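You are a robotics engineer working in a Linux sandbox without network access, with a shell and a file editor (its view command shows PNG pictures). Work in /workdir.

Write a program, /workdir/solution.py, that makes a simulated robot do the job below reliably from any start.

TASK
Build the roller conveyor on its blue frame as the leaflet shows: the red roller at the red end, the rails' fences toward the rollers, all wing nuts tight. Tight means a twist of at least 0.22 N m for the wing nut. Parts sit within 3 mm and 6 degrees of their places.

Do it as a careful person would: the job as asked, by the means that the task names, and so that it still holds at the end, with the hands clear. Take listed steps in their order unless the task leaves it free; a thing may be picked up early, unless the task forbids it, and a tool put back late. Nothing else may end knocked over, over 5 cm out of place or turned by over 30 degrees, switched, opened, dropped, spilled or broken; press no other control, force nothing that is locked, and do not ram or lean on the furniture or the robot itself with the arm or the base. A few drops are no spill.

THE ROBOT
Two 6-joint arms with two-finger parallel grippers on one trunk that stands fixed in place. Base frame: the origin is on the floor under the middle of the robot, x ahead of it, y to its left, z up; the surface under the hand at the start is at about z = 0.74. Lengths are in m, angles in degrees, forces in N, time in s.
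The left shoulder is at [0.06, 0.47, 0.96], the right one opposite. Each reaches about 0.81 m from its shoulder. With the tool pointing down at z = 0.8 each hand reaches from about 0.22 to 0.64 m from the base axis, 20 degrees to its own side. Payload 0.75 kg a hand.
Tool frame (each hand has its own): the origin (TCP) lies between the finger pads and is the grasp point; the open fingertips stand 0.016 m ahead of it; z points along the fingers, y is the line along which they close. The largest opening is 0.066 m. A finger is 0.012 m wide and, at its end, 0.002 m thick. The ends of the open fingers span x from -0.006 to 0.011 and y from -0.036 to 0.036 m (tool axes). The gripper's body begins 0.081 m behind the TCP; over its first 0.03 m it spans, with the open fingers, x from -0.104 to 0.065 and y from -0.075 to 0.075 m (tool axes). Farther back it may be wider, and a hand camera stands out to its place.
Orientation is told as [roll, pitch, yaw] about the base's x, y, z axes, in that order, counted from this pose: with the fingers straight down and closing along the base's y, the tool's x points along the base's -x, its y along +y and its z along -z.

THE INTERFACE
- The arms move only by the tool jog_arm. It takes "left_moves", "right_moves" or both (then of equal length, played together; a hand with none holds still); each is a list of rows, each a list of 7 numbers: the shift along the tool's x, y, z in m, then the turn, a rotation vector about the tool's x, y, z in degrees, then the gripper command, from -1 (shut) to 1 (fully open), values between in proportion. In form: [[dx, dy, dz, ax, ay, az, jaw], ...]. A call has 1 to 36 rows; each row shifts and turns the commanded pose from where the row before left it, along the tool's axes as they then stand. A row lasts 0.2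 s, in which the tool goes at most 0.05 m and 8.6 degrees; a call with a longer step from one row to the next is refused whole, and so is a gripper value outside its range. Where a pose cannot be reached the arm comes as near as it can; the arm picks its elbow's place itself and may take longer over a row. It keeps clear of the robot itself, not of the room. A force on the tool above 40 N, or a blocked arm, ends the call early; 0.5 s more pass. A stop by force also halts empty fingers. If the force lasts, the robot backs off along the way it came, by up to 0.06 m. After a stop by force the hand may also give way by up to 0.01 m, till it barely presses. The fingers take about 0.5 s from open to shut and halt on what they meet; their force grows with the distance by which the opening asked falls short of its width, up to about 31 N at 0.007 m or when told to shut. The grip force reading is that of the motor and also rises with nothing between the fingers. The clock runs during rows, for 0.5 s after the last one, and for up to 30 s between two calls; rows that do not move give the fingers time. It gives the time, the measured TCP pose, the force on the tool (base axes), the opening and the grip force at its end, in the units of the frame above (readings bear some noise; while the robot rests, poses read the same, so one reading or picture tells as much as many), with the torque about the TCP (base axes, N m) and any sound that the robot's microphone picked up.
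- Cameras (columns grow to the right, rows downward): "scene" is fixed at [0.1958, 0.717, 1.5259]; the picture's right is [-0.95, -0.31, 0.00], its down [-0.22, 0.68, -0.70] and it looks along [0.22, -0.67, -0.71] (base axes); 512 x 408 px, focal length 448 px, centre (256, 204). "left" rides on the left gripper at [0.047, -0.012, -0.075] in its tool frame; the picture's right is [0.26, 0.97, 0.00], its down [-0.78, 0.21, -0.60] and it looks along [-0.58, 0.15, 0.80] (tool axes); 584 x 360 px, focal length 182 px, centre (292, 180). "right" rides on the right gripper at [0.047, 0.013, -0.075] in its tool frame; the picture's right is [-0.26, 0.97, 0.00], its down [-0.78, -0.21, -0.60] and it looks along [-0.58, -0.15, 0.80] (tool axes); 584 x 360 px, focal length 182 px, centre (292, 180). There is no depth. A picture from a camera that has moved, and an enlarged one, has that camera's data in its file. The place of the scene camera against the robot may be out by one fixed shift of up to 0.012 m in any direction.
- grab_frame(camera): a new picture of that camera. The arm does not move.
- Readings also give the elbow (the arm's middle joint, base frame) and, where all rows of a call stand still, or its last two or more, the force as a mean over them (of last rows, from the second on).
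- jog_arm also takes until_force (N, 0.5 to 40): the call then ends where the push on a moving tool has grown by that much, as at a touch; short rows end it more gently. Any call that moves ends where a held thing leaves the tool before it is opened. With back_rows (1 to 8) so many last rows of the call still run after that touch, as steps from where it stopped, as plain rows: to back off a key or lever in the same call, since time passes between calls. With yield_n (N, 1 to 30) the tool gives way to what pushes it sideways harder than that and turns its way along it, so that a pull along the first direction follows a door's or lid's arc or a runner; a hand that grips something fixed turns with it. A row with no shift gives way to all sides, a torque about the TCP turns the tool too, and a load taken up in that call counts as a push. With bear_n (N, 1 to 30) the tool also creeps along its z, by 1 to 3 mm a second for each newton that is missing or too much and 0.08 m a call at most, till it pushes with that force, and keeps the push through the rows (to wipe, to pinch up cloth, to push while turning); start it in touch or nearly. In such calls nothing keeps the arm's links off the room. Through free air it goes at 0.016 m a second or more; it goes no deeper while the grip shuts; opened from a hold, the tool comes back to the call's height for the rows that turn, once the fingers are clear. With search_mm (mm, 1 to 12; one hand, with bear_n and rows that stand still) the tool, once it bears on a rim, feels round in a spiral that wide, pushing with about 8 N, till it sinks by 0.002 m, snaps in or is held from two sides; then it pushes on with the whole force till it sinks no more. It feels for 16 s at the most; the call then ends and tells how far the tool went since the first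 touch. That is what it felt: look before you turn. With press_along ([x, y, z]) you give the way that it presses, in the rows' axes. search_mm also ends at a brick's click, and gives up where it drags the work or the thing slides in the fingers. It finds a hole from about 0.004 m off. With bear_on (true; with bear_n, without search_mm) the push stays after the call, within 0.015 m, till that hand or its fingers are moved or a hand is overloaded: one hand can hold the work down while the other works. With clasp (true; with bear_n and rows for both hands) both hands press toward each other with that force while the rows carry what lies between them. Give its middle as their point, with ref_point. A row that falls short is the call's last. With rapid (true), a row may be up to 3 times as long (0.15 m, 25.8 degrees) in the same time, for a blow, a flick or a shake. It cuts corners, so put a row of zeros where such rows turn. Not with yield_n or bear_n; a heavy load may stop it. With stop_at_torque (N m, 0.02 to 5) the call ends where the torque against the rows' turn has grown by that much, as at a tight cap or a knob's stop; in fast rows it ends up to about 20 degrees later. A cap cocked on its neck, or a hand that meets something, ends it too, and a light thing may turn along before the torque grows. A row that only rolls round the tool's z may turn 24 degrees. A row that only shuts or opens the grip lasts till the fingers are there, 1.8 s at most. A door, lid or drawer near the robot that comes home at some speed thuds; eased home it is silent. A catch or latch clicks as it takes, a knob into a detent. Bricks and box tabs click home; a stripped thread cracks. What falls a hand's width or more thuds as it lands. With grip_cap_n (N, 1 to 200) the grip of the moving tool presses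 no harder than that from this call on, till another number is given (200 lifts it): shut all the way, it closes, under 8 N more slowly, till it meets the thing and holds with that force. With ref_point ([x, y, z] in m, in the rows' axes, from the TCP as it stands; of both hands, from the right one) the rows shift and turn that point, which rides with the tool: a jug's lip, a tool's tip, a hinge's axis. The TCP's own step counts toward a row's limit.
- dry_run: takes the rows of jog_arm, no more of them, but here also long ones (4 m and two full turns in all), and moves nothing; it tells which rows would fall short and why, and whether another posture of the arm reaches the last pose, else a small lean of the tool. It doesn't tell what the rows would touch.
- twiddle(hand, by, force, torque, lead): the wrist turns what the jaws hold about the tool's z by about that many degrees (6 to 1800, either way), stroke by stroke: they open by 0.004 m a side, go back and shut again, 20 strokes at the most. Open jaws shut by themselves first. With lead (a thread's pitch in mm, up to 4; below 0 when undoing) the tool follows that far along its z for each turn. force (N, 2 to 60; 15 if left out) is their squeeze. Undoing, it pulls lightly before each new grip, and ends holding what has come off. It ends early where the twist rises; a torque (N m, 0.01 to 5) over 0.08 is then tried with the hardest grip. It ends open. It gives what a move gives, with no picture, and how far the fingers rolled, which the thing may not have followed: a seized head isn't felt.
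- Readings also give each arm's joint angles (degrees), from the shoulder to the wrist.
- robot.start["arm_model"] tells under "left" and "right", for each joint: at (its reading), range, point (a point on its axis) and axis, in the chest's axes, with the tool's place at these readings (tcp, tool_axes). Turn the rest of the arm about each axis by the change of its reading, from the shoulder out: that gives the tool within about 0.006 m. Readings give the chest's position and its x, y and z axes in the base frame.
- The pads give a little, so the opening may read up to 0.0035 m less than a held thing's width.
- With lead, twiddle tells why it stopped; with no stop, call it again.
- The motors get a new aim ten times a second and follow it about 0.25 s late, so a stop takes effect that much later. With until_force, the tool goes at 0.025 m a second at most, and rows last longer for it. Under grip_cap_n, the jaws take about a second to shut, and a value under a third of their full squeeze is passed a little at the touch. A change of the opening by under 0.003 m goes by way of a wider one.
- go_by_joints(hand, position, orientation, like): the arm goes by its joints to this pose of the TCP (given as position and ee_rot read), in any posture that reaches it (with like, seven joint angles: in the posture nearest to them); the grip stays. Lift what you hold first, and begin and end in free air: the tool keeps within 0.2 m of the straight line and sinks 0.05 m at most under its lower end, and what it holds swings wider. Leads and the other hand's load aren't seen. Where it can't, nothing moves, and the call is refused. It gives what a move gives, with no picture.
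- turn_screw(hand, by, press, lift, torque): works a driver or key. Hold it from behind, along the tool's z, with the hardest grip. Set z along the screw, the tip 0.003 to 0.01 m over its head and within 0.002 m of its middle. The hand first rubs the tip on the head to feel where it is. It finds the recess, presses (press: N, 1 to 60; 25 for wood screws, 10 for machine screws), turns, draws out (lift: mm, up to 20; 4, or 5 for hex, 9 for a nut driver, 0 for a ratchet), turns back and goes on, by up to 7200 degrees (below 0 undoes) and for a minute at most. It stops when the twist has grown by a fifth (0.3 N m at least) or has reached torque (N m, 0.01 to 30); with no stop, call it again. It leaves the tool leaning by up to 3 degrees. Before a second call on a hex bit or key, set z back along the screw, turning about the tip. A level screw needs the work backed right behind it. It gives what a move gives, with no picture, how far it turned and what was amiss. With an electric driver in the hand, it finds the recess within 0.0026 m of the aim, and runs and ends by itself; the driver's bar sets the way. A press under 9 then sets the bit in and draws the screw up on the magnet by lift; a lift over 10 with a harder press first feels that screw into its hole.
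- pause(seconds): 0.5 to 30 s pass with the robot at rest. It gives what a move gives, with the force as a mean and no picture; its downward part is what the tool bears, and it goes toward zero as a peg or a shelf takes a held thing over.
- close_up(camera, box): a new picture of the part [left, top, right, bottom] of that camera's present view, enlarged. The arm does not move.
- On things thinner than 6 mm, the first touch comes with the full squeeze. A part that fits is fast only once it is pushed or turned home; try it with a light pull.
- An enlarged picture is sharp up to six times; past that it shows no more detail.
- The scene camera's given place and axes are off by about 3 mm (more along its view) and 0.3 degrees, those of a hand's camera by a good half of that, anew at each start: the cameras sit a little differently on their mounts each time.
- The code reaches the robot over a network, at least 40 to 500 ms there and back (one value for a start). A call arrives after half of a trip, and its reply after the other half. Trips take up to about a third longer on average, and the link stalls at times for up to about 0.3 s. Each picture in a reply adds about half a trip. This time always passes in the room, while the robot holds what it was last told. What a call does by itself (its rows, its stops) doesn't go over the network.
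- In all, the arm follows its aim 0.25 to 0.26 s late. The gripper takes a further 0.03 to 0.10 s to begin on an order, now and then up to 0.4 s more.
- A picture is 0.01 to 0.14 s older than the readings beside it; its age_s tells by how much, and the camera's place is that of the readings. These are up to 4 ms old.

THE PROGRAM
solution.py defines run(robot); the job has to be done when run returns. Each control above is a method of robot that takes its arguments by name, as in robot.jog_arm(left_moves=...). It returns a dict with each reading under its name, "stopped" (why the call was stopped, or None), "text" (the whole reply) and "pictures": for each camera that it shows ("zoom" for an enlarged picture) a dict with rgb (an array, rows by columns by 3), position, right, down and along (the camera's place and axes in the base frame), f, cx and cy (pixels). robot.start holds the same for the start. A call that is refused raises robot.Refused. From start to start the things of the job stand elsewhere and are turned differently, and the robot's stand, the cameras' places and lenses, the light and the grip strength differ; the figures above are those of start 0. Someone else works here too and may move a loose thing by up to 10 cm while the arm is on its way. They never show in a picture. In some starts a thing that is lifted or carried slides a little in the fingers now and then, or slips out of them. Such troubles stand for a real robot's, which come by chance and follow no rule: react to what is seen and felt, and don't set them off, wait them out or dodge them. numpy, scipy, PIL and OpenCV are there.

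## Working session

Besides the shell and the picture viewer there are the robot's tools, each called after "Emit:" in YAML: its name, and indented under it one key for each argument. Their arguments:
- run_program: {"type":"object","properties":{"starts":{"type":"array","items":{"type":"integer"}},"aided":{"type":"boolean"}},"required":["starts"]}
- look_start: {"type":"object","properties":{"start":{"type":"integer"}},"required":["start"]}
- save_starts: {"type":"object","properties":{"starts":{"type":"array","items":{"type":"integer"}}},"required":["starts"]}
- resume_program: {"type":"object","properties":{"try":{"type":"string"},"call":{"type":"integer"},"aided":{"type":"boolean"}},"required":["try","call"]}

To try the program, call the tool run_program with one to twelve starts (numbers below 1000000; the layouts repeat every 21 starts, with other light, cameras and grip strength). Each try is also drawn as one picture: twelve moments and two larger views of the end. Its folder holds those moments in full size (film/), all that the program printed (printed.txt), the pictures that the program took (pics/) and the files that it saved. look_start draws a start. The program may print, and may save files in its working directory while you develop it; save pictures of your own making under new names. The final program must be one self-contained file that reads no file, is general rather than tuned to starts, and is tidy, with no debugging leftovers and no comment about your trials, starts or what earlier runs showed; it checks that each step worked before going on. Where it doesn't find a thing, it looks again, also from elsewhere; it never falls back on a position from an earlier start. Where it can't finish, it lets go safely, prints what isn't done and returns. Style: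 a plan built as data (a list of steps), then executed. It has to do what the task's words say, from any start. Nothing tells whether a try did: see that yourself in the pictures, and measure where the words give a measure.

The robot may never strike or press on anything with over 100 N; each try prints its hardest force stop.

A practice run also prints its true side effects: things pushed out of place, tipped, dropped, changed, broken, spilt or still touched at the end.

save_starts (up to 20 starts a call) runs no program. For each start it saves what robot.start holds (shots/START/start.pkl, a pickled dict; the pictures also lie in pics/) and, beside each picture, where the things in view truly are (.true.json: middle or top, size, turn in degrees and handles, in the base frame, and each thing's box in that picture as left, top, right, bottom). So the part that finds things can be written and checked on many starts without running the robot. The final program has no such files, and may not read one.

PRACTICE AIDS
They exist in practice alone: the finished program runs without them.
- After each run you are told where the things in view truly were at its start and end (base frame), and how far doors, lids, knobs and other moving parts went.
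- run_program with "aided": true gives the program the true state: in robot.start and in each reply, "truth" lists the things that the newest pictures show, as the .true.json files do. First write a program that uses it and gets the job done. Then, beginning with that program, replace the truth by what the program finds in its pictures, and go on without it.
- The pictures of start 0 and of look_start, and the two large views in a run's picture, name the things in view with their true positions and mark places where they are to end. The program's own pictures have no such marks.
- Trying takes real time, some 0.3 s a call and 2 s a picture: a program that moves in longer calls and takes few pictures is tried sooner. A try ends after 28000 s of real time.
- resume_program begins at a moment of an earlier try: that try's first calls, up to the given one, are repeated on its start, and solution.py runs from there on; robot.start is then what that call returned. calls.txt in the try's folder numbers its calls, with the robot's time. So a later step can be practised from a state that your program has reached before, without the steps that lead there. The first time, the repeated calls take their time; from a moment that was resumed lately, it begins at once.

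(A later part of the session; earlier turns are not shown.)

```bash
cd /workdir && cat src/f_bench.py src/g_moves.py
```

```text
# ---------------------------------------------------------------- the bench as the cameras show it

CELL, MAP_CORNER, MAP_SIZE = 3.0, np.array([120.0, -660.0]), (250, 540)
MAP_POINTS = np.dstack(np.meshgrid(*map(np.arange, MAP_SIZE))) * CELL + MAP_CORNER
GAZE = unit(np.array([-0.2, 0.0, 1.0]))
SURE_FIT, GOOD_FIT, FAIR_FIT = 0.75, 0.63, 0.52
PLAIN_VIEW = {False: 0.7, True: 0.4}
Trial = namedtuple("Trial", "score seen kind T spread")


def on_table(shift, turn):
    """The spread of a pose that is unsure only along the table."""
    return shift, shift, 0.1, 0.1, 0.1, turn


FRAME_DOUBTS = on_table(0.7, 0.25), on_table(4, 2)
PART_DOUBTS = (1.2, 1.2, 0.5, 0, 0, 1), (3, 3, 2, 2, 2, 4)


def footprint(bodies, grown=0.0):
    """The table map's cells under these shapes."""
    return fill(np.zeros(MAP_SIZE[::-1], np.uint8),
                [(apply(T, solid)[:, :2] - MAP_CORNER) / CELL for shape, T in bodies for solid in shape.solids], grown / CELL)


def matches(colour, wood, shape, turns, count):
    """The best places and turns for a shape on the map: its colour must lie under it and wood around it."""
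    half = int((shape.radius + 25) / CELL)
    scores = []
    for turn in turns:
        outlines = [apply(turn, solid)[:, :2] / CELL + half for solid in shape.solids]
        core, near, far = (fill(np.zeros((2 * half + 1,) * 2, np.float32), outlines, grown) for grown in (0, 3, 6))
        scores.append(cv2.filter2D(colour, -1, core / core.sum()) * cv2.filter2D(wood, -1, (far - near) / (far - near).sum()))
    best, which = np.max(scores, 0), np.argmax(scores, 0)
    for _ in range(count):
        cell = np.unravel_index(best.argmax(), best.shape)
        if best[cell] < 0.2:
            return
        T = pose(*MAP_POINTS[cell]) @ turns[which[cell]]
        LOG(2, 'match', T[:2, 3], best[cell])  #DEV
        best *= 1 - footprint([(shape, T)], 12)
        yield T


class Thing(Node):
    """A part of the kit. Its parent is the hand that holds it, or the frame once it is fitted."""

    def __init__(self, belief, kind):
        super().__init__(belief, shape=kind.shape)
        self.kind, self.known = kind, False
        self.origin = self.hold = None

    def hand_over(self, parent, ideal, free, spread):
        """Fixes the thing to another parent at the ideal pose; along and about the free axes it stays as it is."""
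        T = inv(parent.world()) @ self.world() if parent else self.world()
        placed = pose(turn=Rotation.from_matrix(T[:3, :3] @ ideal[:3, :3].T).as_rotvec() * free[3:]) @ ideal
        placed[:3, 3] = ideal[:3, 3] + (T - ideal)[:3, 3] * free[:3]
        self.put(parent, placed, spread)


class Bench:
    """Knows the arms, the things and the bare table, and keeps that up to date from pictures."""

    def __init__(self, robot):
        self.robot, self.belief = robot, Belief()
        self.arms = [Arm(robot, self.belief, name) for name in ("right", "left")]
        self.fingers = [finger for arm in self.arms for finger in arm.fingers]
        self.things = [Thing(self.belief, kind) for kind in KIT]
        self.frame, self.probe = self.things[0], Node(self.belief)
        self.assembly = {}
        self.table, self.cradle, self.leaflet = footprint([]), footprint([]), np.zeros((0, 3))

    def known(self, *but):
        return [thing for thing in self.things if thing.known and thing not in but]

    def occupant(self, seat):
        return next((thing for thing in self.known() if thing.kind is seat.kind and thing.parent is self.frame
                     and norm(thing.T[:2, 3] - seat.T[:2, 3]) < 10), None)

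    def nearest_seat(self, kind, T):
        """The pose in the frame's axes of the place for this kind that is most like T."""
        return min((seat.T @ twin for seat in SEATS if seat.kind is kind for twin in kind.twins),
                   key=lambda seat: norm(between(self.frame.T @ seat, T) * [1, 1, 1, 100, 100, 100]))

    def confirm_seat(self, thing):
        """Tells whether a part sits in one of its places, and if so counts it as part of the frame."""
        seat = self.nearest_seat(thing.kind, thing.world())
        if not seated(thing.kind, inv(self.frame.T) @ thing.world(), seat):
            return False
        thing.hand_over(self.frame, seat, np.r_[UP, UP] * (thing.kind is NUT), 0.5)
        return True

    def snap(self, arm, points=None, margin=8.0):
        """A picture from the hand's camera, enlarged as far as these points allow."""
        view = arm.whole_view
        if points is not None:
            points = apply(inv(arm.camera.world()), points)
            points = points[view.shows(points)]
        if points is not None and len(points):
            pixels, border = view.pixels(points), margin * view.f / points[:, 2:]
            low, high = (pixels - border).min(0), (pixels + border).max(0)
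            size = view.size * max(1 / 6, *(high - low) / view.size)
            if size[0] < 0.85 * view.size[0]:
                corner = np.clip((low + high - size) / 2, 0, view.size - size)
                reply = self.robot.close_up(camera=arm.name, box=np.r_[corner, corner + size].tolist())
                return Picture(reply["pictures"]["zoom"])
        return Picture(self.robot.grab_frame(camera=arm.name)["pictures"][arm.name])

    def in_view(self, arm, nodes):
        back = inv(arm.camera.world())
        return [(node.shape, back @ node.world()) for node in nodes]

    def blockers(self, arm, *but):
        return self.in_view(arm, [node for node in self.fingers + self.known() if node not in but])

    def track(self, arm, picture, node, expected, cov, tries):
        """Fits a node's shape to the picture. The frame is sought together with its bushes and rails."""
        shape, parts = node.shape, tuple(thing for thing in self.known() if thing.parent is node and thing.shape in (BUSH.shape, RAIL.shape))
        if parts:
            if parts not in self.assembly:
                self.assembly = {parts: Shape(shape.solids + [apply(part.T, solid) for part in parts for solid in part.shape.solids], 4, rounding=0.3)}
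            shape = self.assembly[parts]
        seen = picture.track(shape, expected, cov, self.blockers(arm, node, *parts), 0.78, tries)
        SEEN(self, arm, node, expected, cov, seen)  #DEV
        return seen

    def sight(self, arm, picture, node, tries=4, share=0.03):
        """Finds a node in the picture near where it is believed to be, and learns from it."""
        expected, _, cov = self.belief.predict(arm.camera, node)
        seen = self.track(arm, picture, node, expected, cov, tries)
        if seen.quality < FAIR_FIT or seen.share < share:
            return False
        self.belief.update(arm.camera, node, seen.T, seen.information)
        return True

    def look(self, arm, node, *doubts):
        """Takes a close picture of a node and seeks it there, with each of these further doubts in turn."""
        picture = self.snap(arm, apply(node.world(), node.shape.points))
        for doubt in doubts or (FRAME_DOUBTS if node is self.frame else PART_DOUBTS):
            node.loosen(doubt)
            if self.sight(arm, picture, node, 4 + int(2 * np.max(doubt))):
                return True
        return False

    def look_at_end(self, arm, rail):
        """Seen along its length, a rail looks alike wherever it has slid to; only a close picture of its end tells."""
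        index = arm.whole_view.outline(rail.shape, inv(arm.camera.world()) @ rail.world(), self.blockers(arm, rail))[0]
        points = rail.shape.points[index]
        end = max((points[side * points[:, 0] > STUD_Y - 15] for side in BOTH), key=len)
        self.belief.blur(rail, variances((3, 0, 0, 0, 0, 0)))
        return len(end) < 30 or self.sight(arm, self.snap(arm, apply(rail.world(), end)), rail)

    def overhead(self, arm, picture, image, height):
        """An image laid out on the table map, as if all that it shows were at that height."""
        camera = arm.camera.world()
        places = np.dstack([MAP_POINTS, np.full(self.table.shape, height)])
        points = apply(inv(camera), places)
        steep = unit(camera[:3, 3] - places)[..., 2] > 0.6
        return sample(np.float32(image), picture.pixels(points)) * (picture.shows(points) & steep)

    def discover_frame(self, arm):
        """Seeks the frame in a new picture. If that fails, it returns where on the table any blue shows."""
        picture, last = self.snap(arm), self.frame.T
        colours = picture.colours()
        blue, red, wood = (self.overhead(arm, picture, colours[name], 35) for name in ("blue", "red", "wood"))
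        paint = blue + red + self.overhead(arm, picture, colours["yellow"], FRAME_TOP) * any(map(self.occupant, RAIL_SEATS))
        turns = [rz(yaw * DEG) for yaw in range(-90, 90, 4)]
        for T in matches(cv2.dilate(np.minimum(paint, 1), np.ones((3, 3))), 0.5 + wood / 2, FRAME.shape, turns, 2):
            redness = (red - blue) * footprint([(FRAME.shape, T)], 9)
            if (redness * ((MAP_POINTS - T[:2, 3]) @ T[:2, 1])).sum() > 0:
                T = T @ rz(np.pi)
            self.frame.put(None, T, on_table(30, 8))
            expected, _, cov = self.belief.predict(arm.camera, self.frame)
            cov = np.linalg.inv(np.linalg.inv(cov) + np.linalg.inv(variances((5, 5, 20, 6, 6, 2))))
            seen = self.track(arm, picture, self.frame, expected, cov, 10)
            if seen.quality > GOOD_FIT and seen.share > 0.5:
                self.belief.update(arm.camera, self.frame, seen.T, seen.information)
                self.frame.known = True
                return None
        self.frame.put(None, last, on_table(10, 3))
        return np.median(MAP_POINTS[blue > 0.5], 0) if (blue > 0.5).sum() > 50 else None

    def missing(self, kind):
        return [thing for thing in self.things if thing.kind is kind and not thing.known]

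    def identify(self, arm, guesses, askew=False):
        """Looks closely at one place and takes the best of these (kind, pose) guesses, if it fits well."""
        picture = self.snap(arm, np.vstack([apply(T, kind.shape.outposts) for kind, T in guesses]), 15)
        blockers, trials = self.blockers(arm), []
        for kind, T in guesses:
            self.probe.put(None, T, on_table(6, 8))
            expected, _, cov = self.belief.predict(arm.camera, self.probe)
            seen = picture.track(kind.shape, expected, cov, blockers, 1, 1)
            trials.append(Trial(seen.quality, seen, kind, T, on_table(20, 30)))
        for trial in sorted(trials, key=lambda trial: trial.score)[-3 - 4 * askew:]:
            shape = trial.kind.shape
            for turn in [rz(np.pi)] * (trial.kind is RAIL) + [pose()]:
                seen = picture.track(shape, trial.seen.T @ turn, variances((2, 2, 1, 1, 1, 3)), blockers, 0.85, 6)
                trials.append(trial._replace(score=seen.quality, seen=seen, T=trial.T @ turn))
            if askew:
                spread = (4, 4, 4) + (min(12, 15 / shape.radius / DEG),) * 3
                seen = picture.track(shape, seen.T, variances(spread), blockers, 0.85, 8)
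                trials.append(Trial(seen.quality - 0.1, seen, trial.kind, arm.camera.world() @ seen.T, spread))
        best = max(trials, key=lambda trial: trial.score * (trial.seen.share > 0.25))
        ray = unit(apply(best.seen.T, best.kind.shape.middle))
        new = all(norm(np.cross(ray, apply(T, shape.middle))) > 14 for shape, T in self.in_view(arm, self.known(self.frame)))
        LOG(1, 'identify', best.kind.name, best.T[:3, 3], 'up', best.T[2, :3], np.array(sorted(t.score for t in trials)[-3:]), 'sh', best.seen.share, 'other', max([t.score for t in trials if t.kind is not best.kind or abs(t.T[2, :3] @ best.T[2, :3]) < .8] + [0]), len(guesses))  #DEV
        NOTE('fit', tag='identify ' + best.kind.name, kind=best.kind.name, T=best.seen.T, quality=best.score, blockers=blockers)  #DEV
        score, share = (SURE_FIT, PLAIN_VIEW[False]) if best.kind is RAIL else (GOOD_FIT, PLAIN_VIEW[askew])
        if new and best.score > score and best.seen.share > share and self.missing(best.kind):
            thing = self.missing(best.kind)[0]
            thing.put(None, best.T, best.spread)
            self.belief.update(arm.camera, thing, best.seen.T, best.seen.information)
            thing.T = raised(thing.T, max(0, -apply(thing.T, thing.shape.corners)[:, 2].min()))
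            thing.known = True
            self.confirm_seat(thing)

    def search(self, arm, askew=False):
        """Takes a picture, identifies the things that are still missing and returns where it shows bare table.

        With `askew` these may lie any way up, and on or against other things.
        """
        picture = self.snap(arm)
        self.sight(arm, picture, self.frame, tries=1, share=0.3)
        colours = picture.colours()
        open_view = 1 - picture.silhouette(self.in_view(arm, arm.fingers), 4)
        explained = picture.silhouette(self.in_view(arm, self.known()), 4)
        for alike in ((RAIL,), (RED_ROLLER,), (STEEL_ROLLER,), (BUSH, NUT)):
            first, wanted = alike[0], sum(len(self.missing(kind)) for kind in alike)
            if not wanted:
                continue
            similar = [thing for thing in self.known() if thing.kind.colour == first.colour or not askew]
            unexplained = colours[first.colour] * open_view * (1 - picture.silhouette(self.in_view(arm, similar), 4))
            height = apply(first.rests[0], first.shape.middle)[2]
            ground = open_view * np.maximum(colours["wood"], askew * explained * (1 - unexplained))
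            colour, ground, visible = (self.overhead(arm, picture, image, height) for image in (unexplained, ground, open_view))
            if first is RAIL:
                colour, ground = colour - 0.2 * ground, ground + 1 - visible
            turns = [pose()] if first is BUSH else [rz(yaw * DEG) for yaw in range(0, 180, 4)]
            for T in matches(colour, ground, first.shape, turns, wanted + 2):
                share = arm.whole_view.outline(first.shape, inv(arm.camera.world()) @ T @ first.rests[0], self.blockers(arm))[2]
                if any(map(self.missing, alike)) and share > PLAIN_VIEW[askew]:
                    self.identify(arm, self.guesses(arm, alike, raised(T, height), askew), askew)
        return self.overhead(arm, picture, colours["wood"] * open_view, 0) > 0.5

    def guesses(self, arm, alike, middle, askew):
        """The ways in which a part may lie if its middle shows at that point."""
        eye = arm.camera.world()[:3, 3]
        ray = middle[:3, 3] - eye
        over_frame = (abs(apply(inv(self.frame.T), middle[:3, 3])[:2]) < (FRAME_HALF_X + 30, FRAME_HALF_Y + 30)).all()
        found = []
        for kind, lift in product(alike, (0, 27, 55) if askew and over_frame else [0]):
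            for rest in kind.rests if askew else kind.rests[:1]:
                small = range(0, 180, 15) if abs(rest[2, 2]) > 0.99 else range(0, 360, 20)
                for yaw in small if kind.shape.radius < 50 else (-3, 0, 3, 177, 180, 183):
                    T = rz(yaw * DEG + between(pose(), middle)[5]) @ raised(rest, lift)
                    x, y, z = apply(T, kind.shape.middle)
                    found.append((kind, pose(*(eye + ray * (z - eye[2]) / ray[2])[:2] - (x, y)) @ T))
        return found

# ---------------------------------------------------------------- getting about

TRUNK_FRONT, TRUNK_TOP = 175.0, 98.0
SURVEY = ((490, 40), (330, 120), (300, 430), (300, 680), (500, 330), (660, 300), (640, 40))
CALIBRATION = (((490, 40), 340, 0), ((470, 70), 260, -60), ((470, 30), 270, 50))


class Scout(Bench):
    """Moves the arms over the bench and looks around with them."""

    def __init__(self, robot):
        super().__init__(robot)
        self.out, self.home = list(self.arms), None

    def load(self, arm):
        """The corners of the hand and of what it holds, in tool axes."""
        carried = [node for node in arm.fingers + self.known() if node.parent is arm.tool]
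        return np.vstack([PALM.corners] + [apply(node.T, node.shape.corners) for node in carried])

    def travel(self, arm, goal, jaw=None):
        """Takes the tool to a pose: up, across above everything, and down. The other arm makes way first."""
        for other in self.out:
            if other is not arm:
                self.withdraw(other)
        self.out = [arm]
        self.cross(arm, goal, jaw)

    def withdraw(self, arm):
        self.cross(arm, chain(arm.shoulder, np.array([10 * arm.side, -25, 115, 0, 90, 0]) * DEG)[0])

    def cross(self, arm, goal, jaw=None):
        load, start = self.load(arm), arm.tool.world()
        level = 15 + max([STUD_TOP] + [apply(thing.world(), thing.shape.corners)[:, 2].max()
                                       for thing in self.known() if thing.parent is not arm.tool])

        def aloft(T):
            return raised(T, max(0, level - apply(T, load)[:, 2].min()))

        def upright(A, B):
            count = int(np.ceil(abs(B[2, 3] - A[2, 3]) / 20))
            return [arm.solve(A + (B - A) * (k + 1) / count) for k in range(count)]

        path = upright(start, aloft(start))
        if path and jaw is not None and jaw != arm.jaw:
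            arm.glide(path)
            path = []
        first, last = arm.solve(aloft(start)), arm.solve(aloft(goal))
        count = int(max(norm(goal[:3, 3] - start[:3, 3]) / 60, norm(last - first) / (12 * DEG))) + 1
        for q in np.linspace(first, last, count + 1)[1:-1]:
            T = aloft(chain(arm.shoulder, q)[0])
            intrusion = TRUNK_FRONT + 15 - apply(T, load[len(PALM.corners):])[:, 0].min()
            path.append(arm.solve(pose(x=max(0, intrusion)) @ T))
        laden = any(thing.parent is arm.tool for thing in self.known())
        arm.glide(path + [last] + upright(aloft(goal), goal), jaw, 20 if laden else 40)

    def nearest_arm(self, place):
        return min(self.arms, key=lambda arm: norm(arm.shoulder[:2] - place) - 150 * (arm in self.out))

    def view(self, arm, place, distance=340, yaw=0, jaw=WIDEST):
        """Points the clear part of a hand's camera at a place on the table."""
        outward = unit(np.r_[place - arm.shoulder[:2], 0])
        tool = rz((yaw - 15) * arm.side * DEG) @ ry(np.pi) @ pose(*-(arm.camera.T[:3, 3] + distance * GAZE))
        poses = np.array([pose(*place, turn=np.cross(outward, UP) * lean * DEG) @ tool for lean in range(0, 50, 5)])
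        strain = arm.strain(poses)
        if np.isfinite(strain.min()):
            self.travel(arm, poses[strain.argmin()], jaw)

    def seek_frame(self, arm, place, distance, yaw):
        """Looks for the frame at a place and, failing that, straight at any blue that showed from there."""
        self.view(arm, place, distance, yaw)
        glimpse = self.discover_frame(arm)
        if glimpse is not None:
            self.view(arm, glimpse, distance, yaw)
            self.discover_frame(arm)
        return self.frame.known

    def calibrate(self, arm):
        """Learns the camera's mount from the fingers, and the joints' offsets from several views of the frame."""
        views = 0
        for (x, y), distance, yaw in CALIBRATION + tuple((place, 340, 0) for place in SURVEY):
            place = np.array([x, y * arm.side], float)
            if self.frame.known:
                self.view(arm, (place + 2 * self.frame.T[:2, 3]) / 3, distance, yaw)
                views += self.sight(arm, self.snap(arm), self.frame, 12, 0.3)
            else:
                views += self.seek_frame(arm, place, distance, yaw)
            if views == len(CALIBRATION):
                break
        else:
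            self.frame.known = False
            raise Trouble("the frame is not found")
        for width in (14, 45):
            arm.grip(width)
            picture = self.snap(arm, np.vstack([apply(finger.world(), finger.shape.points) for finger in arm.fingers]), 1)
            for finger in arm.fingers:
                self.sight(arm, picture, finger)

    def survey(self):
        """Finds the frame and all parts."""
        for arm in self.arms:
            self.calibrate(arm)
            for x, y in SURVEY:
                self.view(arm, np.array([x, y * arm.side]))
                self.table |= self.search(arm)
        self.find_all(self.things)
        self.home = self.frame.T[:3, 3]
        self.chart()

    def overview(self, arm):
        """Sees from above where the frame has got to."""
        self.view(arm, self.frame.T[:2, 3], 300)
        self.frame.known = self.look(arm, self.frame, on_table(4, 2), on_table(15, 5))

    def find_all(self, things):
        for thing in things:
            while not thing.known:
                self.find(thing)

    def find(self, thing):
        """Looks for a thing around the place where it was last, from several sides, and then all over the bench."""
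        last, missing = thing.world()[:2, 3], len(self.missing(thing.kind))
        around = [(last, 240, 0), (last, 240, 80), (last, 340, -70), (last, 200, -30)] if last.any() else []
        everywhere = [(np.array([x, y * side]), 300, yaw) for yaw in (30, -50) for side in BOTH for x, y in SURVEY]
        for place, distance, yaw in around + everywhere:
            arm = self.nearest_arm(place)
            if thing is self.frame:
                self.seek_frame(arm, place, distance + 40, yaw)
            else:
                self.view(arm, place, distance, yaw)
                self.search_seats(arm, thing.kind, place)
                self.search(arm, askew=True)
            if len(self.missing(thing.kind)) < missing:
                return
        raise Trouble(f"a {thing.kind.name} is not found")

    def search_seats(self, arm, kind, place):
        """Looks whether a missing part has landed in one of its places near here."""
        turns = [pose(z=z) @ rz(yaw * DEG) for z in (0, 5, 10) for yaw in range(0, 180, 15)] if kind is NUT else [pose()]
        for seat in SEATS:
            T = self.frame.T @ seat.T
            if seat.kind is kind and self.missing(kind) and not self.occupant(seat) and norm(T[:2, 3] - place) < 40:
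                self.identify(arm, [(kind, T @ turn) for turn in turns], askew=True)

    def chart(self):
        """Completes the map: the table goes on under the parts, the rollers' cradle is no table, and the leaflet
        rises where the table ends behind the frame."""
        hull = fill(footprint([]), [np.argwhere(self.table)[:, ::-1]])
        self.table |= hull & footprint([(thing.shape, thing.T) for thing in self.known()], 18)
        x, y = np.moveaxis(MAP_POINTS - self.frame.T[:2, 3], -1, 0)
        covered = (cv2.blur(np.float32(self.table), (15, 15)) < 0.5) & (x > FRAME_HALF_X + 20) & (abs(y) < 350)
        depth = np.cumsum(covered, axis=1) * CELL
        self.leaflet = np.dstack([MAP_POINTS, 1.5 * depth - 20])[::5, ::3][(covered & (depth < 180))[::5, ::3]]
        self.table &= abs(y) < 380
        rollers = [apply(thing.T, box(about(0, 58), about(0, 40), [0])) for thing in self.known() if thing.shape is RED_ROLLER.shape]
        if rollers:
            self.cradle = fill(footprint([]), [(np.vstack(rollers)[:, :2] - MAP_CORNER) / CELL])
```

```bash
cd /workdir && cat src/h_plan.py src/j_job.py
```

```text
# ---------------------------------------------------------------- choosing grips and routes

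# One carry by one arm. hold: the tool's pose in the thing's axes; goal: the thing's pose at the end.
Leg = namedtuple("Leg", "cost arm grip hold goal", defaults=[np.inf] + [None] * 4)
FINGER_ROOM, ARM_GIVE = 12.0, 20.0
RAIL_BERTH = Shape(RAIL.shape.solids + [box(about(0, 25), about(10.5, 21), (0, 30))], 30)
TRUNK = np.array(box((TRUNK_FRONT - 40, TRUNK_FRONT), range(-600, 601, 30), [TRUNK_TOP]))


def best_of(legs):
    return min([Leg(), *legs], key=lambda leg: leg.cost)


def cheapest(bounds, evaluate, limit=None):
    """Works choices out in the order of their costs' lower bounds; returns the result whose first item is least."""
    best = Leg()
    for flat in np.argsort(bounds, axis=None)[:limit]:
        if bounds.flat[flat] >= best[0] - 0.02:
            break
        best = min(best, evaluate(*np.unravel_index(flat, bounds.shape)), key=lambda result: result[0])
    return best


def crowding(tool, opening, obstacles):
    """What it costs that the hand comes near other things: infinite if it would touch them."""
    hand = [(PALM, tool)] + [(shape, tool @ pose(y=side * opening / 2)) for side, shape in zip(BOTH, FINGERS)]
    gap = np.inf
    for shape, T in hand:
        margin = 4 * (shape is PALM)
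        if apply(T, shape.corners)[:, 2].min() < margin:
            return np.inf
        near = obstacles[norm(obstacles - apply(T, shape.middle)) < shape.radius + 12]
        if len(near):
            gap = min(gap, shape.distance(apply(inv(T), near)).min() - margin)
    return ramp(gap, 7, 1) if gap > 1 else np.inf


class Planner(Scout):
    """Works out which arm takes a thing, by which grip and by way of which place."""

    def __init__(self, robot):
        super().__init__(robot)
        self.random, self.variety = np.random.default_rng(0), 0.0

    def obstacles(self, but):
        others = [thing for thing in self.known(but) if thing.parent is not but]
        return np.vstack([TRUNK, self.leaflet] + [apply(thing.world(), thing.shape.outposts) for thing in others])

    def strains(self, arm, poses, twins, holds):
        """The strain of holding a thing at these poses, by pose, twin and hold."""
        tools = (np.array(poses)[:, None] @ np.array(twins))[:, :, None] @ np.array(holds)
        strains, downward = np.full(tools.shape[:3], np.inf), tools[..., 2, 2] < -0.55
        if downward.any():
            strains[downward] = arm.strain(tools[downward])
        return strains

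    def holds(self, thing, place, obstacles, fitting):
        """The good ways to hold a thing at a place."""
        twins, legs = thing.kind.twins, []
        for arm, grip in product(self.arms, thing.kind.grips):
            if grip.fitting or not fitting:
                costs = self.strains(arm, [place], twins, [grip.T]).ravel() + grip.cost
                costs += self.variety * self.random.random(len(twins))
                legs.append(cheapest(costs, lambda t: Leg(
                    costs[t] + crowding(place @ twins[t] @ grip.T, grip.span + FINGER_ROOM, obstacles), arm, grip, twins[t] @ grip.T)))
        least = best_of(legs).cost
        return [leg for leg in legs if leg.cost < least + 3]

    def route(self, thing, goals, extra=0.0, fitting=False, onward=None):
        """The best carry to one of the goals, each with an extra cost; taking it on from there by one of the onward holds counts too."""
        obstacles, twins = self.obstacles(thing), thing.kind.twins
        ends = [self.holds(thing, thing.T, obstacles, fitting)]
        if onward is not None:
            ends.append(onward)
        if not len(goals) or not all(ends):
            return Leg()
        extra = extra + self.variety * self.random.random(len(goals))
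        bounds = [np.dstack([leg.cost + self.strains(leg.arm, goals, twins, [leg.grip.T]) for leg in legs]) for legs in ends]

        def carry(end, g):
            def by(t, k):
                leg = ends[end][k]
                tool = goals[g] @ twins[t] @ leg.grip.T
                cost = bounds[end][g, t, k] + crowding(tool, leg.grip.span + FINGER_ROOM, obstacles)
                return leg._replace(cost=cost, goal=tool @ inv(leg.hold))
            return cheapest(bounds[end][g], by)

        def to(g):
            legs = [carry(end, g) for end in range(len(ends))]
            return legs[0]._replace(cost=extra[g] + sum(leg.cost for leg in legs))
        return cheapest(extra + sum(bound.min((1, 2)) for bound in bounds), to, 400)

    def handhold(self, arm, distance):
        """The easiest grip on the arm's own end of the frame for sliding it that far."""
        obstacles, legs = self.obstacles(self.frame), []
        for grip in frame_grips(arm.side * np.sign(self.frame.T[1, 1]), self.occupant(RAIL_SEATS[-1])):
            tools = [self.frame.T @ pose(x=x) @ grip.T for x in (0, distance)]
            pulling = pose(*self.frame.T[:3, 0] * np.sign(distance) * ARM_GIVE) @ tools[1]
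            cost = sum(crowding(tool, grip.span + FINGER_ROOM, obstacles) for tool in tools) + arm.strain(np.array([tools[0], pulling])).sum()
            legs.append(Leg(cost + self.variety * self.random.random(), arm, grip, grip.T))
        return best_of(legs)

    def zone(self, xs, half_y):
        """The map's cells in a rectangle that is given in the frame's axes."""
        return fill(footprint([]), [(apply(self.frame.T, box(xs, about(0, half_y), [0]))[:, :2] - MAP_CORNER) / CELL])

    def lying_in(self, zone):
        return [thing for thing in self.known(self.frame) if not thing.parent
                and (zone & footprint([(RAIL_BERTH if thing.kind is RAIL else thing.shape, thing.T)])).any()]

    def spots(self, thing, barred=0, tilt=pose()):
        """Poses in which a thing has room on the bare table."""
        yaws, margin, step = ([90], 9, (4, 1)) if thing.kind is RAIL else (range(0, 180, 30), 16, (6, 6))
        if tilt[2, 2] < 1:
            yaws = range(0, 360, 45)
        taken = self.cradle | barred | footprint([(other.shape, other.world()) for other in self.known(thing)])
        half, found = int((norm(thing.shape.corners).max() + margin) / CELL) + 2, []
        for yaw in yaws:
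            turn = rz(yaw * DEG) @ lying(thing.shape, tilt)
            outlines = [apply(turn, solid)[:, :2] / CELL + half for solid in thing.shape.solids]
            stamp = fill(np.zeros((2 * half + 1,) * 2, np.uint8), outlines, margin / CELL)
            room = cv2.erode(self.table & ~taken, stamp, borderValue=0) & (MAP_POINTS[..., 0] < 660)
            found += [pose(*place) @ turn for place in MAP_POINTS[::step[0], ::step[1]][room[::step[0], ::step[1]] > 0]]
        return np.reshape(found, (-1, 4, 4))

    def relay(self, thing, onward, barred=0):
        """A carry to a spot from which one of these holds can take the thing on; its cost is that of the whole way."""
        spots = self.spots(thing, barred)
        return self.route(thing, spots, norm(spots[:, :3, 3] - thing.T[:3, 3]) / 1500, onward=onward)

    def park(self, thing, barred=0, drift=(0, 0)):
        """A carry to an easy spot nearby. A fallen thing is stood up there, or nearly so, or else laid down such that
        the next grip can do that."""
        def carry(tilt):
            spots, angle = self.spots(thing, barred, tilt), np.arccos(tilt[2, 2])
            way = spots[:, :2, 3] - thing.T[:2, 3]
            remote = ramp(np.min([norm(spots[:, :2, 3] - arm.shoulder[:2]) for arm in self.arms], 0), 530, 680)
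            righting = [Leg(grip.cost, arm, grip, grip.T) for arm, grip in product(self.arms, thing.kind.grips)
                        if 27 * DEG < angle - np.arccos(-grip.T[2, 2]) < 47 * DEG] if angle > 45 * DEG else None
            return self.route(thing, spots, angle + norm(way) / 300 + 6 * remote - way @ drift, onward=righting)

        if thing.T[2, 2] > 0.9 or thing.shape is RED_ROLLER.shape:
            return carry(pose())
        rests = thing.kind.rests
        for tilts in ([pose(), rx(28 * DEG), rx(-28 * DEG), ry(28 * DEG)], rests[1:3], rests[3:]):
            leg = best_of(map(carry, tilts))
            if leg.arm:
                break
        return leg

    def in_the_way(self, distance):
        reach = distance + 12 * np.sign(distance)
        return self.lying_in(self.zone((min(reach, 0) - FRAME_HALF_X, max(reach, 0) + FRAME_HALF_X), FRAME_HALF_Y + 6 * (distance != 0)))

    def clearing(self, distance):
        """Where to park the things that are in the way if the frame slides that far; None if it cannot be done."""
        low, high = min(distance, 0) - FRAME_HALF_X, max(distance, 0) + FRAME_HALF_X
        too_near = distance < 0 and self.frame.T[0, 3] + low < max(MAP_POINTS[self.table > 0][:, 0].min() + 5, TRUNK_FRONT + 56)
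        if distance and (too_near or (self.zone((low, high), FRAME_HALF_Y + 3) & self.cradle).any()):
            return None
        starts = {thing: thing.T for thing in sorted(self.in_the_way(distance), key=lambda thing: (thing.kind is RAIL, -thing.T[0, 3] * distance))}
        for aside in (0, 1, -1):
            moves = []
            for thing in starts:
                leg = self.park(thing, self.zone((low - 6, high + 6), FRAME_HALF_Y + 6), (thing.kind is RAIL) * np.array([-0.1, aside / 150]))
                if not leg.arm:
                    break
                moves.append((thing, leg.goal))
                thing.T = leg.goal
            for thing, T in starts.items():
                thing.T = T
            if len(moves) == len(starts):
                return moves
        return None


# ---------------------------------------------------------------- the job

RELAY_COST = 1.3


class Builder(Handler):
    """The steps of the job."""

    def slide_clear(self, distance, moves):
        if moves is None:
            raise Trouble("the frame's way cannot be cleared")
        for thing, spot in moves:
            self.shift(thing, self.route(thing, [spot]))
        if distance:
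            self.slide_frame(distance)

    def way_back(self):
        return 0 if self.home is None else apply(inv(self.frame.T), self.home)[0]

    def draw_near(self, seats, later=()):
        """Slides the frame toward the robot till these seats and the parts around it are in reach, and, if that is
        cheap, the later seats too."""
        distances = 8 * np.arange(-25, max(0, self.way_back() // 8) + 1)

        def strain(seat):
            places = [self.frame.T @ pose(x=x + 6 * (x != 0)) @ seat.T for x in distances]
            holds = [grip.T for grip in seat.kind.grips if grip.fitting]
            return np.min([self.strains(arm, places, seat.kind.twins, holds) for arm in self.arms], (0, 2, 3))

        def worst(group):
            return np.max([strain(seat) for seat in group], 0, initial=0)

        def hemmed_in(thing):
            def ease(*around):
                return min([8] + [leg.cost for leg in self.holds(thing, thing.T, np.vstack([TRUNK, self.leaflet, *around]), False)])
            body = np.vstack([apply(part.world(), part.shape.outposts) for part in self.known() if self.frame in (part, part.parent)])
            nearer, free = 12 if thing.T[0, 3] > self.frame.T[0, 3] else -6, ease()
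            return [0 if thing in self.in_the_way(x) else ease(body + self.frame.T[:3, 0] * (x + nearer * (x != 0))) - free for x in distances]

        def with_clearing(k):
            moves = self.clearing(distances[k])
            return Leg() if moves is None else (costs[k] + 0.15 * len(moves), (distances[k], moves))
        costs = worst(seats) + np.minimum(worst(later), 0.8) + abs(distances) / 400 + 0.4 * (distances != 0)
        for thing in self.lying_in(self.zone(about(0, 400), FRAME_HALF_Y + 30)):
            costs += hemmed_in(thing)
        choice = cheapest(costs, with_clearing)[1]
        if choice is None:
            raise Trouble("the frame cannot be brought within reach")
        LOG(0, 'draw', choice[0], 'strain', worst(seats)[distances == choice[0]], (worst(later) + 0 * distances)[distances == choice[0]], [(t.kind.name, t.T[:2, 3].round(), T[:2, 3].round()) for t, T in choice[1]])  #DEV
        self.slide_clear(*choice)

    def loose(self, kind):
        return [thing for thing in self.known() if thing.kind is kind and not thing.parent]

    def ready(self, seat):
        """Brings the handiest loose part for a seat to where one hand can take it and fit it."""
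        for _ in range(5):
            goal = self.frame.T @ seat.T
            inside = [thing for thing in self.lying_in(self.zone(about(0, FRAME_HALF_X), FRAME_HALF_Y)) if thing.kind is seat.kind]
            legs = {thing: self.route(thing, [goal], fitting=True) for thing in inside or self.loose(seat.kind)}
            thing = min(legs, key=lambda thing: (legs[thing].cost, norm(thing.T[:3, 3] - goal[:3, 3])))
            onward = self.holds(thing, goal, self.obstacles(thing), True)
            leg = self.relay(thing, onward) if legs[thing].cost > RELAY_COST else Leg()
            if legs[thing].cost < leg.cost + RELAY_COST:
                return thing, legs[thing]
            if onward and not leg.arm:
                leg = self.park(thing)
            if leg.arm:
                self.shift(thing, leg)
            else:
                self.draw_near([seat])
        raise Trouble(f"no {seat.kind.name} can be brought to its place")

    def pass_over(self, thing, arm):
        """Gets a part to where that arm can take it for fitting, out of the frame's way if there is room."""
        lane = self.zone((-400, FRAME_HALF_X), FRAME_HALF_Y + 6)
        onward = [Leg(0, arm, grip, grip.T) for grip in thing.kind.grips if grip.fitting]
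        for _ in range(5):
            at_hand = any(leg.arm is arm for leg in self.holds(thing, thing.T, self.obstacles(thing), True))
            aside = thing not in self.lying_in(lane)
            leg = Leg() if at_hand and aside else self.relay(thing, onward, lane)
            if at_hand and not leg.arm:
                return
            if aside and leg.cost > 2 * RELAY_COST:
                leg = self.relay(thing, onward)
            self.shift(thing, leg if leg.arm else self.park(thing))
        raise Trouble(f"the {thing.kind.name} cannot be passed to the {arm.name} hand")

    def share_out(self):
        """Passes parts from hand to hand while the frame's inside, which both hands reach, is still free."""
        right, left = self.arms
        for nut in sorted(self.loose(NUT), key=lambda nut: norm(nut.T[:2, 3] - right.shoulder[:2]))[len(RED_END_NUTS):]:
            self.pass_over(nut, left)
        for roller in self.loose(RED_ROLLER):
            if self.route(roller, [self.frame.T @ RED_SEAT.T], fitting=True).cost > 2.5 + self.variety:
                self.pass_over(roller, right)
        self.slide_clear(0, self.clearing(0))

    def fit(self, seat):
        if not self.occupant(seat):
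            thing, leg = self.ready(seat)
            self.pick(thing, leg)
            SAVE(self, 'held')  #DEV
            (self.start_nut if seat.kind is NUT else self.insert)(thing, leg)

    def fasten(self, seat):
        self.fit(seat)
        self.tighten(self.occupant(seat))

    def push_back(self):
        for _ in range(3):
            distance = self.way_back()
            if distance < 30:
                return
            self.slide_clear(distance - 15, self.clearing(distance - 15))
        raise Trouble("the frame is not back in its place")

    def centre(self, seat):
        roller = self.occupant(seat)
        if not self.holds(roller, roller.world(), self.obstacles(roller), True):
            self.draw_near([seat])
        leg = best_of(self.holds(roller, roller.world(), self.obstacles(roller), True))
        self.close_on(roller, leg)
        try:
            self.work_midway(leg.arm, roller)
        finally:
            leg.arm.release(leg.arm.opening + FINGER_ROOM)
        roller.T = pose(x=-roller.T[0, 3]) @ roller.T

    def centre_rollers(self):
        for allowed in (1.4, 1.8, 2, 2.2):
            strays = [seat for seat in ROLLER_SEATS if self.off_centre(self.occupant(seat)) > allowed]
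            if not strays:
                return
            for seat in strays:
                self.centre(seat)
            self.push_back()
        raise Trouble("a roller does not stay midway between its bushes")

    def stand_clear(self):
        for arm in self.out:
            self.withdraw(arm)

    def carry_out(self, step, attempts):
        """Tries a step till it works, with more varied grips and places each time. Tells whether it did."""
        for attempt in range(attempts):
            self.variety = 0.5 * max(0, attempt - 1)
            LOG(0, 'STEP', [s is step for s in PLAN].index(True), step.text, attempt)  #DEV
            try:
                self.empty_hands()
                if attempt and self.home is not None:
                    self.overview(self.out[0])
                    self.find_all([self.frame] if step.always else self.things)
                step.action(self, *step.arguments)
                SAVE(self, [s is step for s in PLAN].index(True))  #DEV
                return True
            except (Trouble, self.robot.Refused) as trouble:
                print(f"Trying to {step.text}: {trouble}.")
                LOG(0, 'TROUBLE', trouble)  #DEV
        return False


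# always: the step tidies up, so it is taken even if the building has failed, and nothing else depends on it.
Step = namedtuple("Step", "text action arguments always", defaults=[(), False])
PLAN = [
    Step("find the frame and the parts", Builder.survey),
    Step("bring the frame within reach", Builder.draw_near, (SEATS[:-4], SEATS[-4:])),
    *[Step("set a saddle bush into its notch", Builder.fit, [seat]) for seat in BUSH_SEATS],
    Step("lay the other parts ready for the hands that will fit them", Builder.share_out),
    *[Step("lay a steel roller into its bushes", Builder.fit, [seat]) for seat in STEEL_SEATS],
    Step("lay the red roller in at the red end", Builder.fit, [RED_SEAT]),
    *[Step("put a guide rail over its studs", Builder.fit, [seat]) for seat in RAIL_SEATS],
    Step("bring the blue end within reach", Builder.draw_near, [BLUE_END_NUTS]),
    *[Step("screw a wing nut tight at the blue end", Builder.fasten, [seat]) for seat in BLUE_END_NUTS],
    Step("bring the red end within reach", Builder.draw_near, [RED_END_NUTS]),
    *[Step("screw a wing nut tight at the red end", Builder.fasten, [seat]) for seat in RED_END_NUTS],
    Step("slide the conveyor back to where the frame stood", Builder.push_back, always=True),
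    Step("centre the rollers between their bushes", Builder.centre_rollers),
    Step("take the hands away", Builder.stand_clear, always=True),
]
ATTEMPTS = 8


def run(robot):
    builder, undone = Builder(robot), []
    for step in PLAN:
        possible = step.always or all(failed.always for failed in undone)
        if not (possible and builder.carry_out(step, ATTEMPTS)):
            undone.append(step)
    print("Not done: " + "; ".join(step.text for step in undone) + "." if undone else "The conveyor is built.")
```

```bash
cd /workdir && cat src/i_hands.py
```

```text
# ---------------------------------------------------------------- handling

EMPTY = 1.0
HOVER = 42.0
LIGHT_PUSH, LIGHT_LIFT = 9.0, 3.0  # N
SLIDE_IN_HAND = np.array([0.4, 0.15, 0.4, 0.6, 1.2, 0.6])
NUT_PITCH, PAST_WINGS = 1.5, 46.0
TIGHT = 0.48  # N m as read; the reading holds up to about 0.15 N m of the joints' own friction


class Handler(Planner):
    """Picks things up, sets them down and fits them."""

    def lose(self, thing):
        thing.known = False
        raise Trouble(f"the {thing.kind.name} is not where it was thought to be")

    def reach_round(self, thing, leg, opening):
        """Brings the open fingers round a thing."""
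        arm = leg.arm
        self.travel(arm, raised(thing.world() @ leg.hold, HOVER), opening)
        if not self.look(arm, thing):
            self.lose(thing)
        arm.settle(raised(thing.world() @ leg.hold, HOVER), FINGERTIP, (2.5, 2.5, 15))
        if thing.kind is RAIL and not self.look_at_end(arm, thing):
            self.lose(thing)
        arm.line(raised(thing.world() @ leg.hold, 1))
        self.look(arm, thing, 0)
        arm.settle(thing.world() @ leg.hold, FINGERTIP, (1, 1, 1.5))

    def close_on(self, thing, leg):
        if not leg.arm:
            raise Trouble(f"the {thing.kind.name} cannot be gripped")
        self.reach_round(thing, leg, leg.grip.span + FINGER_ROOM)
        leg.arm.grip(0)
        LOG(1, 'gripped', leg.arm.opening, leg.arm.reply[leg.arm.name + '_finger_force'])  #DEV
        if not max(EMPTY, leg.grip.width - 3.5) < leg.arm.opening < leg.grip.span + 1.5:
            leg.arm.release(leg.grip.span + FINGER_ROOM)
            self.lose(thing)

    def see_hold(self, arm, thing):
        """Sees how the thing lies in the fingers now."""
        if arm.opening < EMPTY:
            raise Trouble(f"the {thing.kind.name} has slipped out")
        return self.look(arm, thing, SLIDE_IN_HAND, 8 * SLIDE_IN_HAND)

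    def check_hold(self, arm, thing):
        if not self.see_hold(arm, thing):
            raise Trouble(f"the {thing.kind.name} is not seen in the fingers")

    def pick(self, thing, leg):
        LOG(0, 'pick', thing.kind.name, thing.world()[:3, 3].round(), leg.arm and (leg.arm.name + ' cost %.2f lean %.0f w %.0f to %s' % (leg.cost, np.arccos(-(thing.world() @ leg.hold)[2, 2]) / DEG, leg.grip.width, leg.goal[:3, 3].round())))  #DEV
        self.close_on(thing, leg)
        thing.origin, thing.hold = thing.world(), leg.hold
        thing.hand_over(leg.arm.tool, inv(leg.hold), (1, 0, 1, 0, 1, 0), (0.6, 0.4, 1, 2, 3, 1.5))
        self.belief.blur(thing, variances((0, 0, 0, 0, 0, leg.grip.spin)))
        leg.arm.line(raised(leg.arm.tool.world(), 30))
        self.see_hold(leg.arm, thing)

    def let_go(self, arm, thing, parent, ideal, free, spread):
        thing.hand_over(parent, ideal, free, spread)
        arm.release(arm.opening + FINGER_ROOM)
        arm.line(raised(arm.tool.world(), HOVER))
        if not self.look(arm, thing):
            self.lose(thing)

    def workable(self, arm, thing, tool):
        return np.isfinite(arm.strain(tool) + crowding(tool, arm.opening, self.obstacles(thing)))

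    def landing(self, arm, thing, goal):
        """The tool's pose for setting a thing down. If it has turned in the fingers, the hand makes up for as much of
        that as it has room for."""
        for share in (1, 0.7, 0.4, 0):
            tool = goal @ moved(thing.hold, share * between(thing.hold, inv(thing.T)))
            x, y, _ = apply(goal, thing.shape.middle) - apply(tool @ thing.T, thing.shape.middle)
            tool = pose(x, y, apply(goal, thing.shape.corners)[:, 2].min() - apply(tool, self.load(arm))[:, 2].min()) @ tool
            if self.workable(arm, thing, raised(tool, 1)):
                break
        return tool

    def set_down(self, arm, thing, goal):
        self.travel(arm, raised(self.landing(arm, thing, goal), 35))
        self.see_hold(arm, thing)
        tool = self.landing(arm, thing, goal)
        arm.line(raised(tool, 3))
        arm.inch(UP * (tool[2, 3] - arm.tool.world()[2, 3] - 2.5), touching=True)
        self.let_go(arm, thing, None, goal, (1, 1, 0, 0, 0, 1), on_table(1.5, 2))

    def shift(self, thing, leg):
        self.pick(thing, leg)
        self.set_down(leg.arm, thing, leg.goal)

    def way_in(self, thing, seat):
        """What is left of the held thing's way into a place in the frame, and whether it is as good as there."""
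        way = (self.frame.T @ seat - thing.world())[:3, 3]
        return way, way[2] > -min(4, thing.kind.entry / 2)

    def sink(self, arm, thing, seat):
        """Lowers the held thing with a light push, working it sideways where it catches, till it goes no farther."""
        stalled = 0
        for _ in range(16):
            (x, y, z), home = self.way_in(thing, seat)
            if stalled > (1 if home else 3):
                return
            down = 4 - z if home else np.clip(0.8 * (LIGHT_PUSH - arm.force()[2]), -2, 7)
            arm.inch(np.array([x, y, 0]) * (1 + stalled / 2) - down * UP, touching=True)
            LOG(1, 'down', self.way_in(thing, seat)[0], between(thing.world(), self.frame.T @ seat)[3:] / DEG, arm.force())  #DEV
            stalled = 0 if self.way_in(thing, seat)[0][2] > z + 1 else stalled + 1

    def lower_into(self, arm, thing, seat):
        """Lines the held thing up over a place in the frame and lowers it till it bears there."""
        def goal(height):
            tool = self.frame.T @ seat @ inv(thing.T)
            if norm(between(thing.hold, inv(thing.T))[3:5]) > 10 * DEG and not self.workable(arm, thing, tool):
                raise Trouble(f"the {thing.kind.name} has turned too far in the fingers")
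            return raised(tool, thing.kind.entry + height)

        self.travel(arm, goal(16))
        for _ in range(5):
            for height, within in ((9, (1.5, 1.5, 4)), (4.5, (0.5, 0.5, 3))):
                self.check_hold(arm, thing)
                if not self.look(arm, self.frame) and height == 9:
                    arm.line(goal(120))
                    if not self.look(arm, self.frame):
                        self.lose(self.frame)
                    arm.line(goal(height))
                if norm(between(arm.tool.world(), goal(0))[3:]) > 0.7 * DEG:
                    arm.line(goal(height))
                arm.settle(goal(height), thing.T[:3, 3], within)
            self.sink(arm, thing, seat)
            self.check_hold(arm, thing)
            way, home = self.way_in(thing, seat)
            if home:
                return
            LOG(0, 'BLOCKED', way)  #DEV
            arm.line(raised(arm.tool.world(), thing.kind.entry + 9 + way[2]))
        raise Trouble(f"the {thing.kind.name} does not go in")

    def insert(self, thing, leg):
        seat = self.nearest_seat(thing.kind, leg.goal)
        self.lower_into(leg.arm, thing, seat)
        if thing.shape is RED_ROLLER.shape:
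            self.work_midway(leg.arm, thing)
        self.let_go(leg.arm, thing, self.frame, seat, (0, 0, 1, 0, 0, 0), (1, 1, 2, 2, 2, 2))
        LOG(0, 'fitted', thing.kind.name, between(seat, thing.T) / [1, 1, 1, DEG, DEG, DEG])  #DEV
        if not self.confirm_seat(thing):
            self.lose(thing)

    def work_midway(self, arm, roller):
        """Works the gripped roller along its axle till it lies midway between its bushes."""
        in_hand = (inv(arm.tool.world()) @ roller.world())[:3, 3]
        arm.inch(UP, touching=True)
        for _ in range(12):
            off = apply(inv(self.frame.T) @ arm.tool.world(), in_hand)[0]
            LOG(1, 'centre', apply(inv(self.frame.T) @ arm.tool.world(), in_hand), arm.force())  #DEV
            if abs(off) < 0.8:
                return
            arm.shift_aim([-1.5 * np.sign(off) * self.frame.T[:3, 0]])

    def off_centre(self, roller):
        """Looks from above how far a fitted roller has wandered along its axle."""
        arm = self.nearest_arm(roller.world()[:2, 3])
        self.view(arm, roller.world()[:2, 3], 240)
        if not self.look(arm, self.frame):
            self.lose(self.frame)
        if not self.look(arm, roller, (2, 0.2, 0.2, 0, 0, 0), *PART_DOUBTS):
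            raise Trouble(f"the {roller.kind.name} is not seen in its place")
        LOG(0, 'off', roller.kind.name, roller.T[:3, 3])  #DEV
        return abs(roller.T[0, 3])

    def start_nut(self, nut, leg):
        """Sets the held nut on its stud, turns it onto the thread and tries it with a light pull."""
        arm, top = leg.arm, self.nearest_seat(NUT, leg.goal)
        top = raised(top, STUD_TOP - NUT.entry - NUT_Z)
        self.lower_into(arm, nut, top @ rz(arm.solve(self.frame.T @ top @ inv(nut.T))[5] + 145 * DEG))
        arm.roll(290 * DEG)
        self.check_hold(arm, nut)
        height = nut.world()[2, 3]
        arm.inch(3 * UP, touching=True)
        LOG(0, 'started', (inv(self.frame.T) @ nut.world() - top)[:3, 3], 'rose', nut.world()[2, 3] - height, arm.reply[arm.name + '_ft_force'], 'in tool', nut.T[:3, 3])  #DEV
        if nut.world()[2, 3] > max(height + 1.5, top[2, 3] + 1):
            raise Trouble("the wing nut has not taken the thread")
        nut.hand_over(self.frame, top, (0, 0, 1, 0, 0, 1), (0.1, 0.1, 1, 0.5, 0.5, 6))
        arm.release(PAST_WINGS)

    def tighten(self, nut):
        """Runs a nut down by half turns, with the fingers on its hub between the wings, and pulls it tight."""
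        def grips_of(arm):
            holds = [twin @ NUT_GRIP.T for twin in NUT.twins]
            return min(holds, key=lambda hold: abs(arm.solve(nut.world() @ hold)[5] + 70 * DEG))

        arm = min(self.arms, key=lambda arm: arm.strain(nut.world() @ grips_of(arm)) - 2 * (arm in self.out))
        if norm(arm.tool.world()[:3, 3] - nut.world()[:3, 3]) > 30:
            self.reach_round(nut, Leg(0, arm, NUT_GRIP, grips_of(arm)), PAST_WINGS)
        for stroke in range(36):
            arm.roll(arm.solve(nut.world() @ grips_of(arm))[5] - arm.q[5], 23)
            self.see_nut(arm, nut, stroke % 3 == 0)
            arm.settle(nut.world() @ grips_of(arm), FINGERTIP * UP, (1.1, 1.1, 1.5))
            arm.grip(0)
            if not 12 < arm.opening < 19:
                arm.release(PAST_WINGS)
                self.lose(nut)
            before = arm.q[5]
            tight = arm.roll(min(np.pi, 150 * DEG - before), stop_at_torque=0.2) and self.pull_tight(arm)
            nut.T = raised(nut.T, (before - arm.q[5]) / (2 * np.pi) * NUT_PITCH) @ rz(before - arm.q[5] + 15 * DEG * tight)
            LOG(1, 'stroke', nut.T[2, 3], arm.twist(), arm.opening, arm.reply[arm.name + '_ft_force'])  #DEV
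            arm.release(PAST_WINGS)
            if tight:
                self.see_nut(arm, nut, True)
                arm.line(raised(arm.tool.world(), HOVER))
                LOG(0, 'tight', stroke, nut.T[2, 3])  #DEV
                if nut.T[2, 3] < NUT_Z + 2.7:
                    return
                raise Trouble("the wing nut is stiff before it is down")
        raise Trouble("the wing nut does not get tight")

    def see_nut(self, arm, nut, with_frame):
        """Sees how far the nut has got, and where the frame has crept to meanwhile."""
        self.frame.loosen(on_table(1.5, 0.4))
        if with_frame:
            self.look(arm, self.frame)
        if not self.look(arm, nut, (0.1, 0.1, 0.5, 0, 0, 6), (2, 2, 2, 0, 0, 25)):
            self.lose(nut)

    def pull_tight(self, arm):
        """Turns on in small steps; tells whether the twist has stood above the mark twice running."""
        twists = [0]
        for _ in range(16):
            if min(twists[-2:]) > TIGHT or arm.q[5] > JOINT_MAX[5]:
                break
            arm.roll((0.7 if twists[-1] > TIGHT else 2.5) * DEG)
            twists.append(arm.twist())
        LOG(0, 'twists', np.array(twists))  #DEV
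        return min(twists[-2:]) > TIGHT

    def slide_frame(self, distance):
        """Walks the frame over the table along its own x. Each hand takes an end, and the one that is behind pulls,
        giving way to whatever pushes it sideways or up."""
        frame, starts = self.frame, {}
        legs, way = [self.handhold(arm, distance) for arm in self.arms], frame.T[:3, 0] * np.sign(distance)
        LOG(0, 'slide', distance, [(leg.cost, leg.arm and (frame.T @ leg.hold)[:3, [0, 2]].T.ravel()) for leg in legs])  #DEV

        def gone(arm):
            return apply(arm.tool.world(), FINGERTIP) - starts[arm]

        try:
            for leg in sorted(legs, key=lambda leg: leg.arm not in self.out):
                self.close_on(frame, leg)
                starts[leg.arm], self.out = apply(leg.arm.tool.world(), FINGERTIP), []
            for _ in range(int(abs(distance) / 2) + 30):
                arm = min(starts, key=lambda arm: gone(arm) @ way)
                if gone(arm) @ way > abs(distance) - 3:
                    break
                push = arm.force() + LIGHT_LIFT * UP
                step = way * min(gone(arm) @ way + 7, abs(distance) + 1) - gone(arm) + 0.35 * (push - push @ way * way)
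                arm.shift_aim([step / 2, step])
                LOG(1, 'slid', arm.name, gone(arm), arm.force(), arm.opening)  #DEV
            else:
                raise Trouble("the frame does not slide")
        finally:
            self.out = list(self.arms)
            for arm in starts:
                frame.put(None, pose(*gone(arm)[:2] / 2) @ frame.T, on_table(3, 2))
                arm.release(arm.opening + FINGER_ROOM)
            for arm in starts:
                arm.line(raised(arm.tool.world(), 60))
        self.overview(arm)
        if not frame.known:
            self.lose(frame)
        LOG(0, 'frame at', between(pose(), frame.T) / [1, 1, 1, DEG, DEG, DEG])  #DEV

    def empty_hands(self):
        """Puts what is held back where it came from."""
        for arm, thing in product(self.arms, self.known()):
            if thing.parent is arm.tool and arm.opening < EMPTY:
                thing.put(None, thing.world(), 0)
                thing.known = False
                arm.grip(FINGER_ROOM)
            elif thing.parent is arm.tool:
                self.set_down(arm, thing, thing.origin)
```

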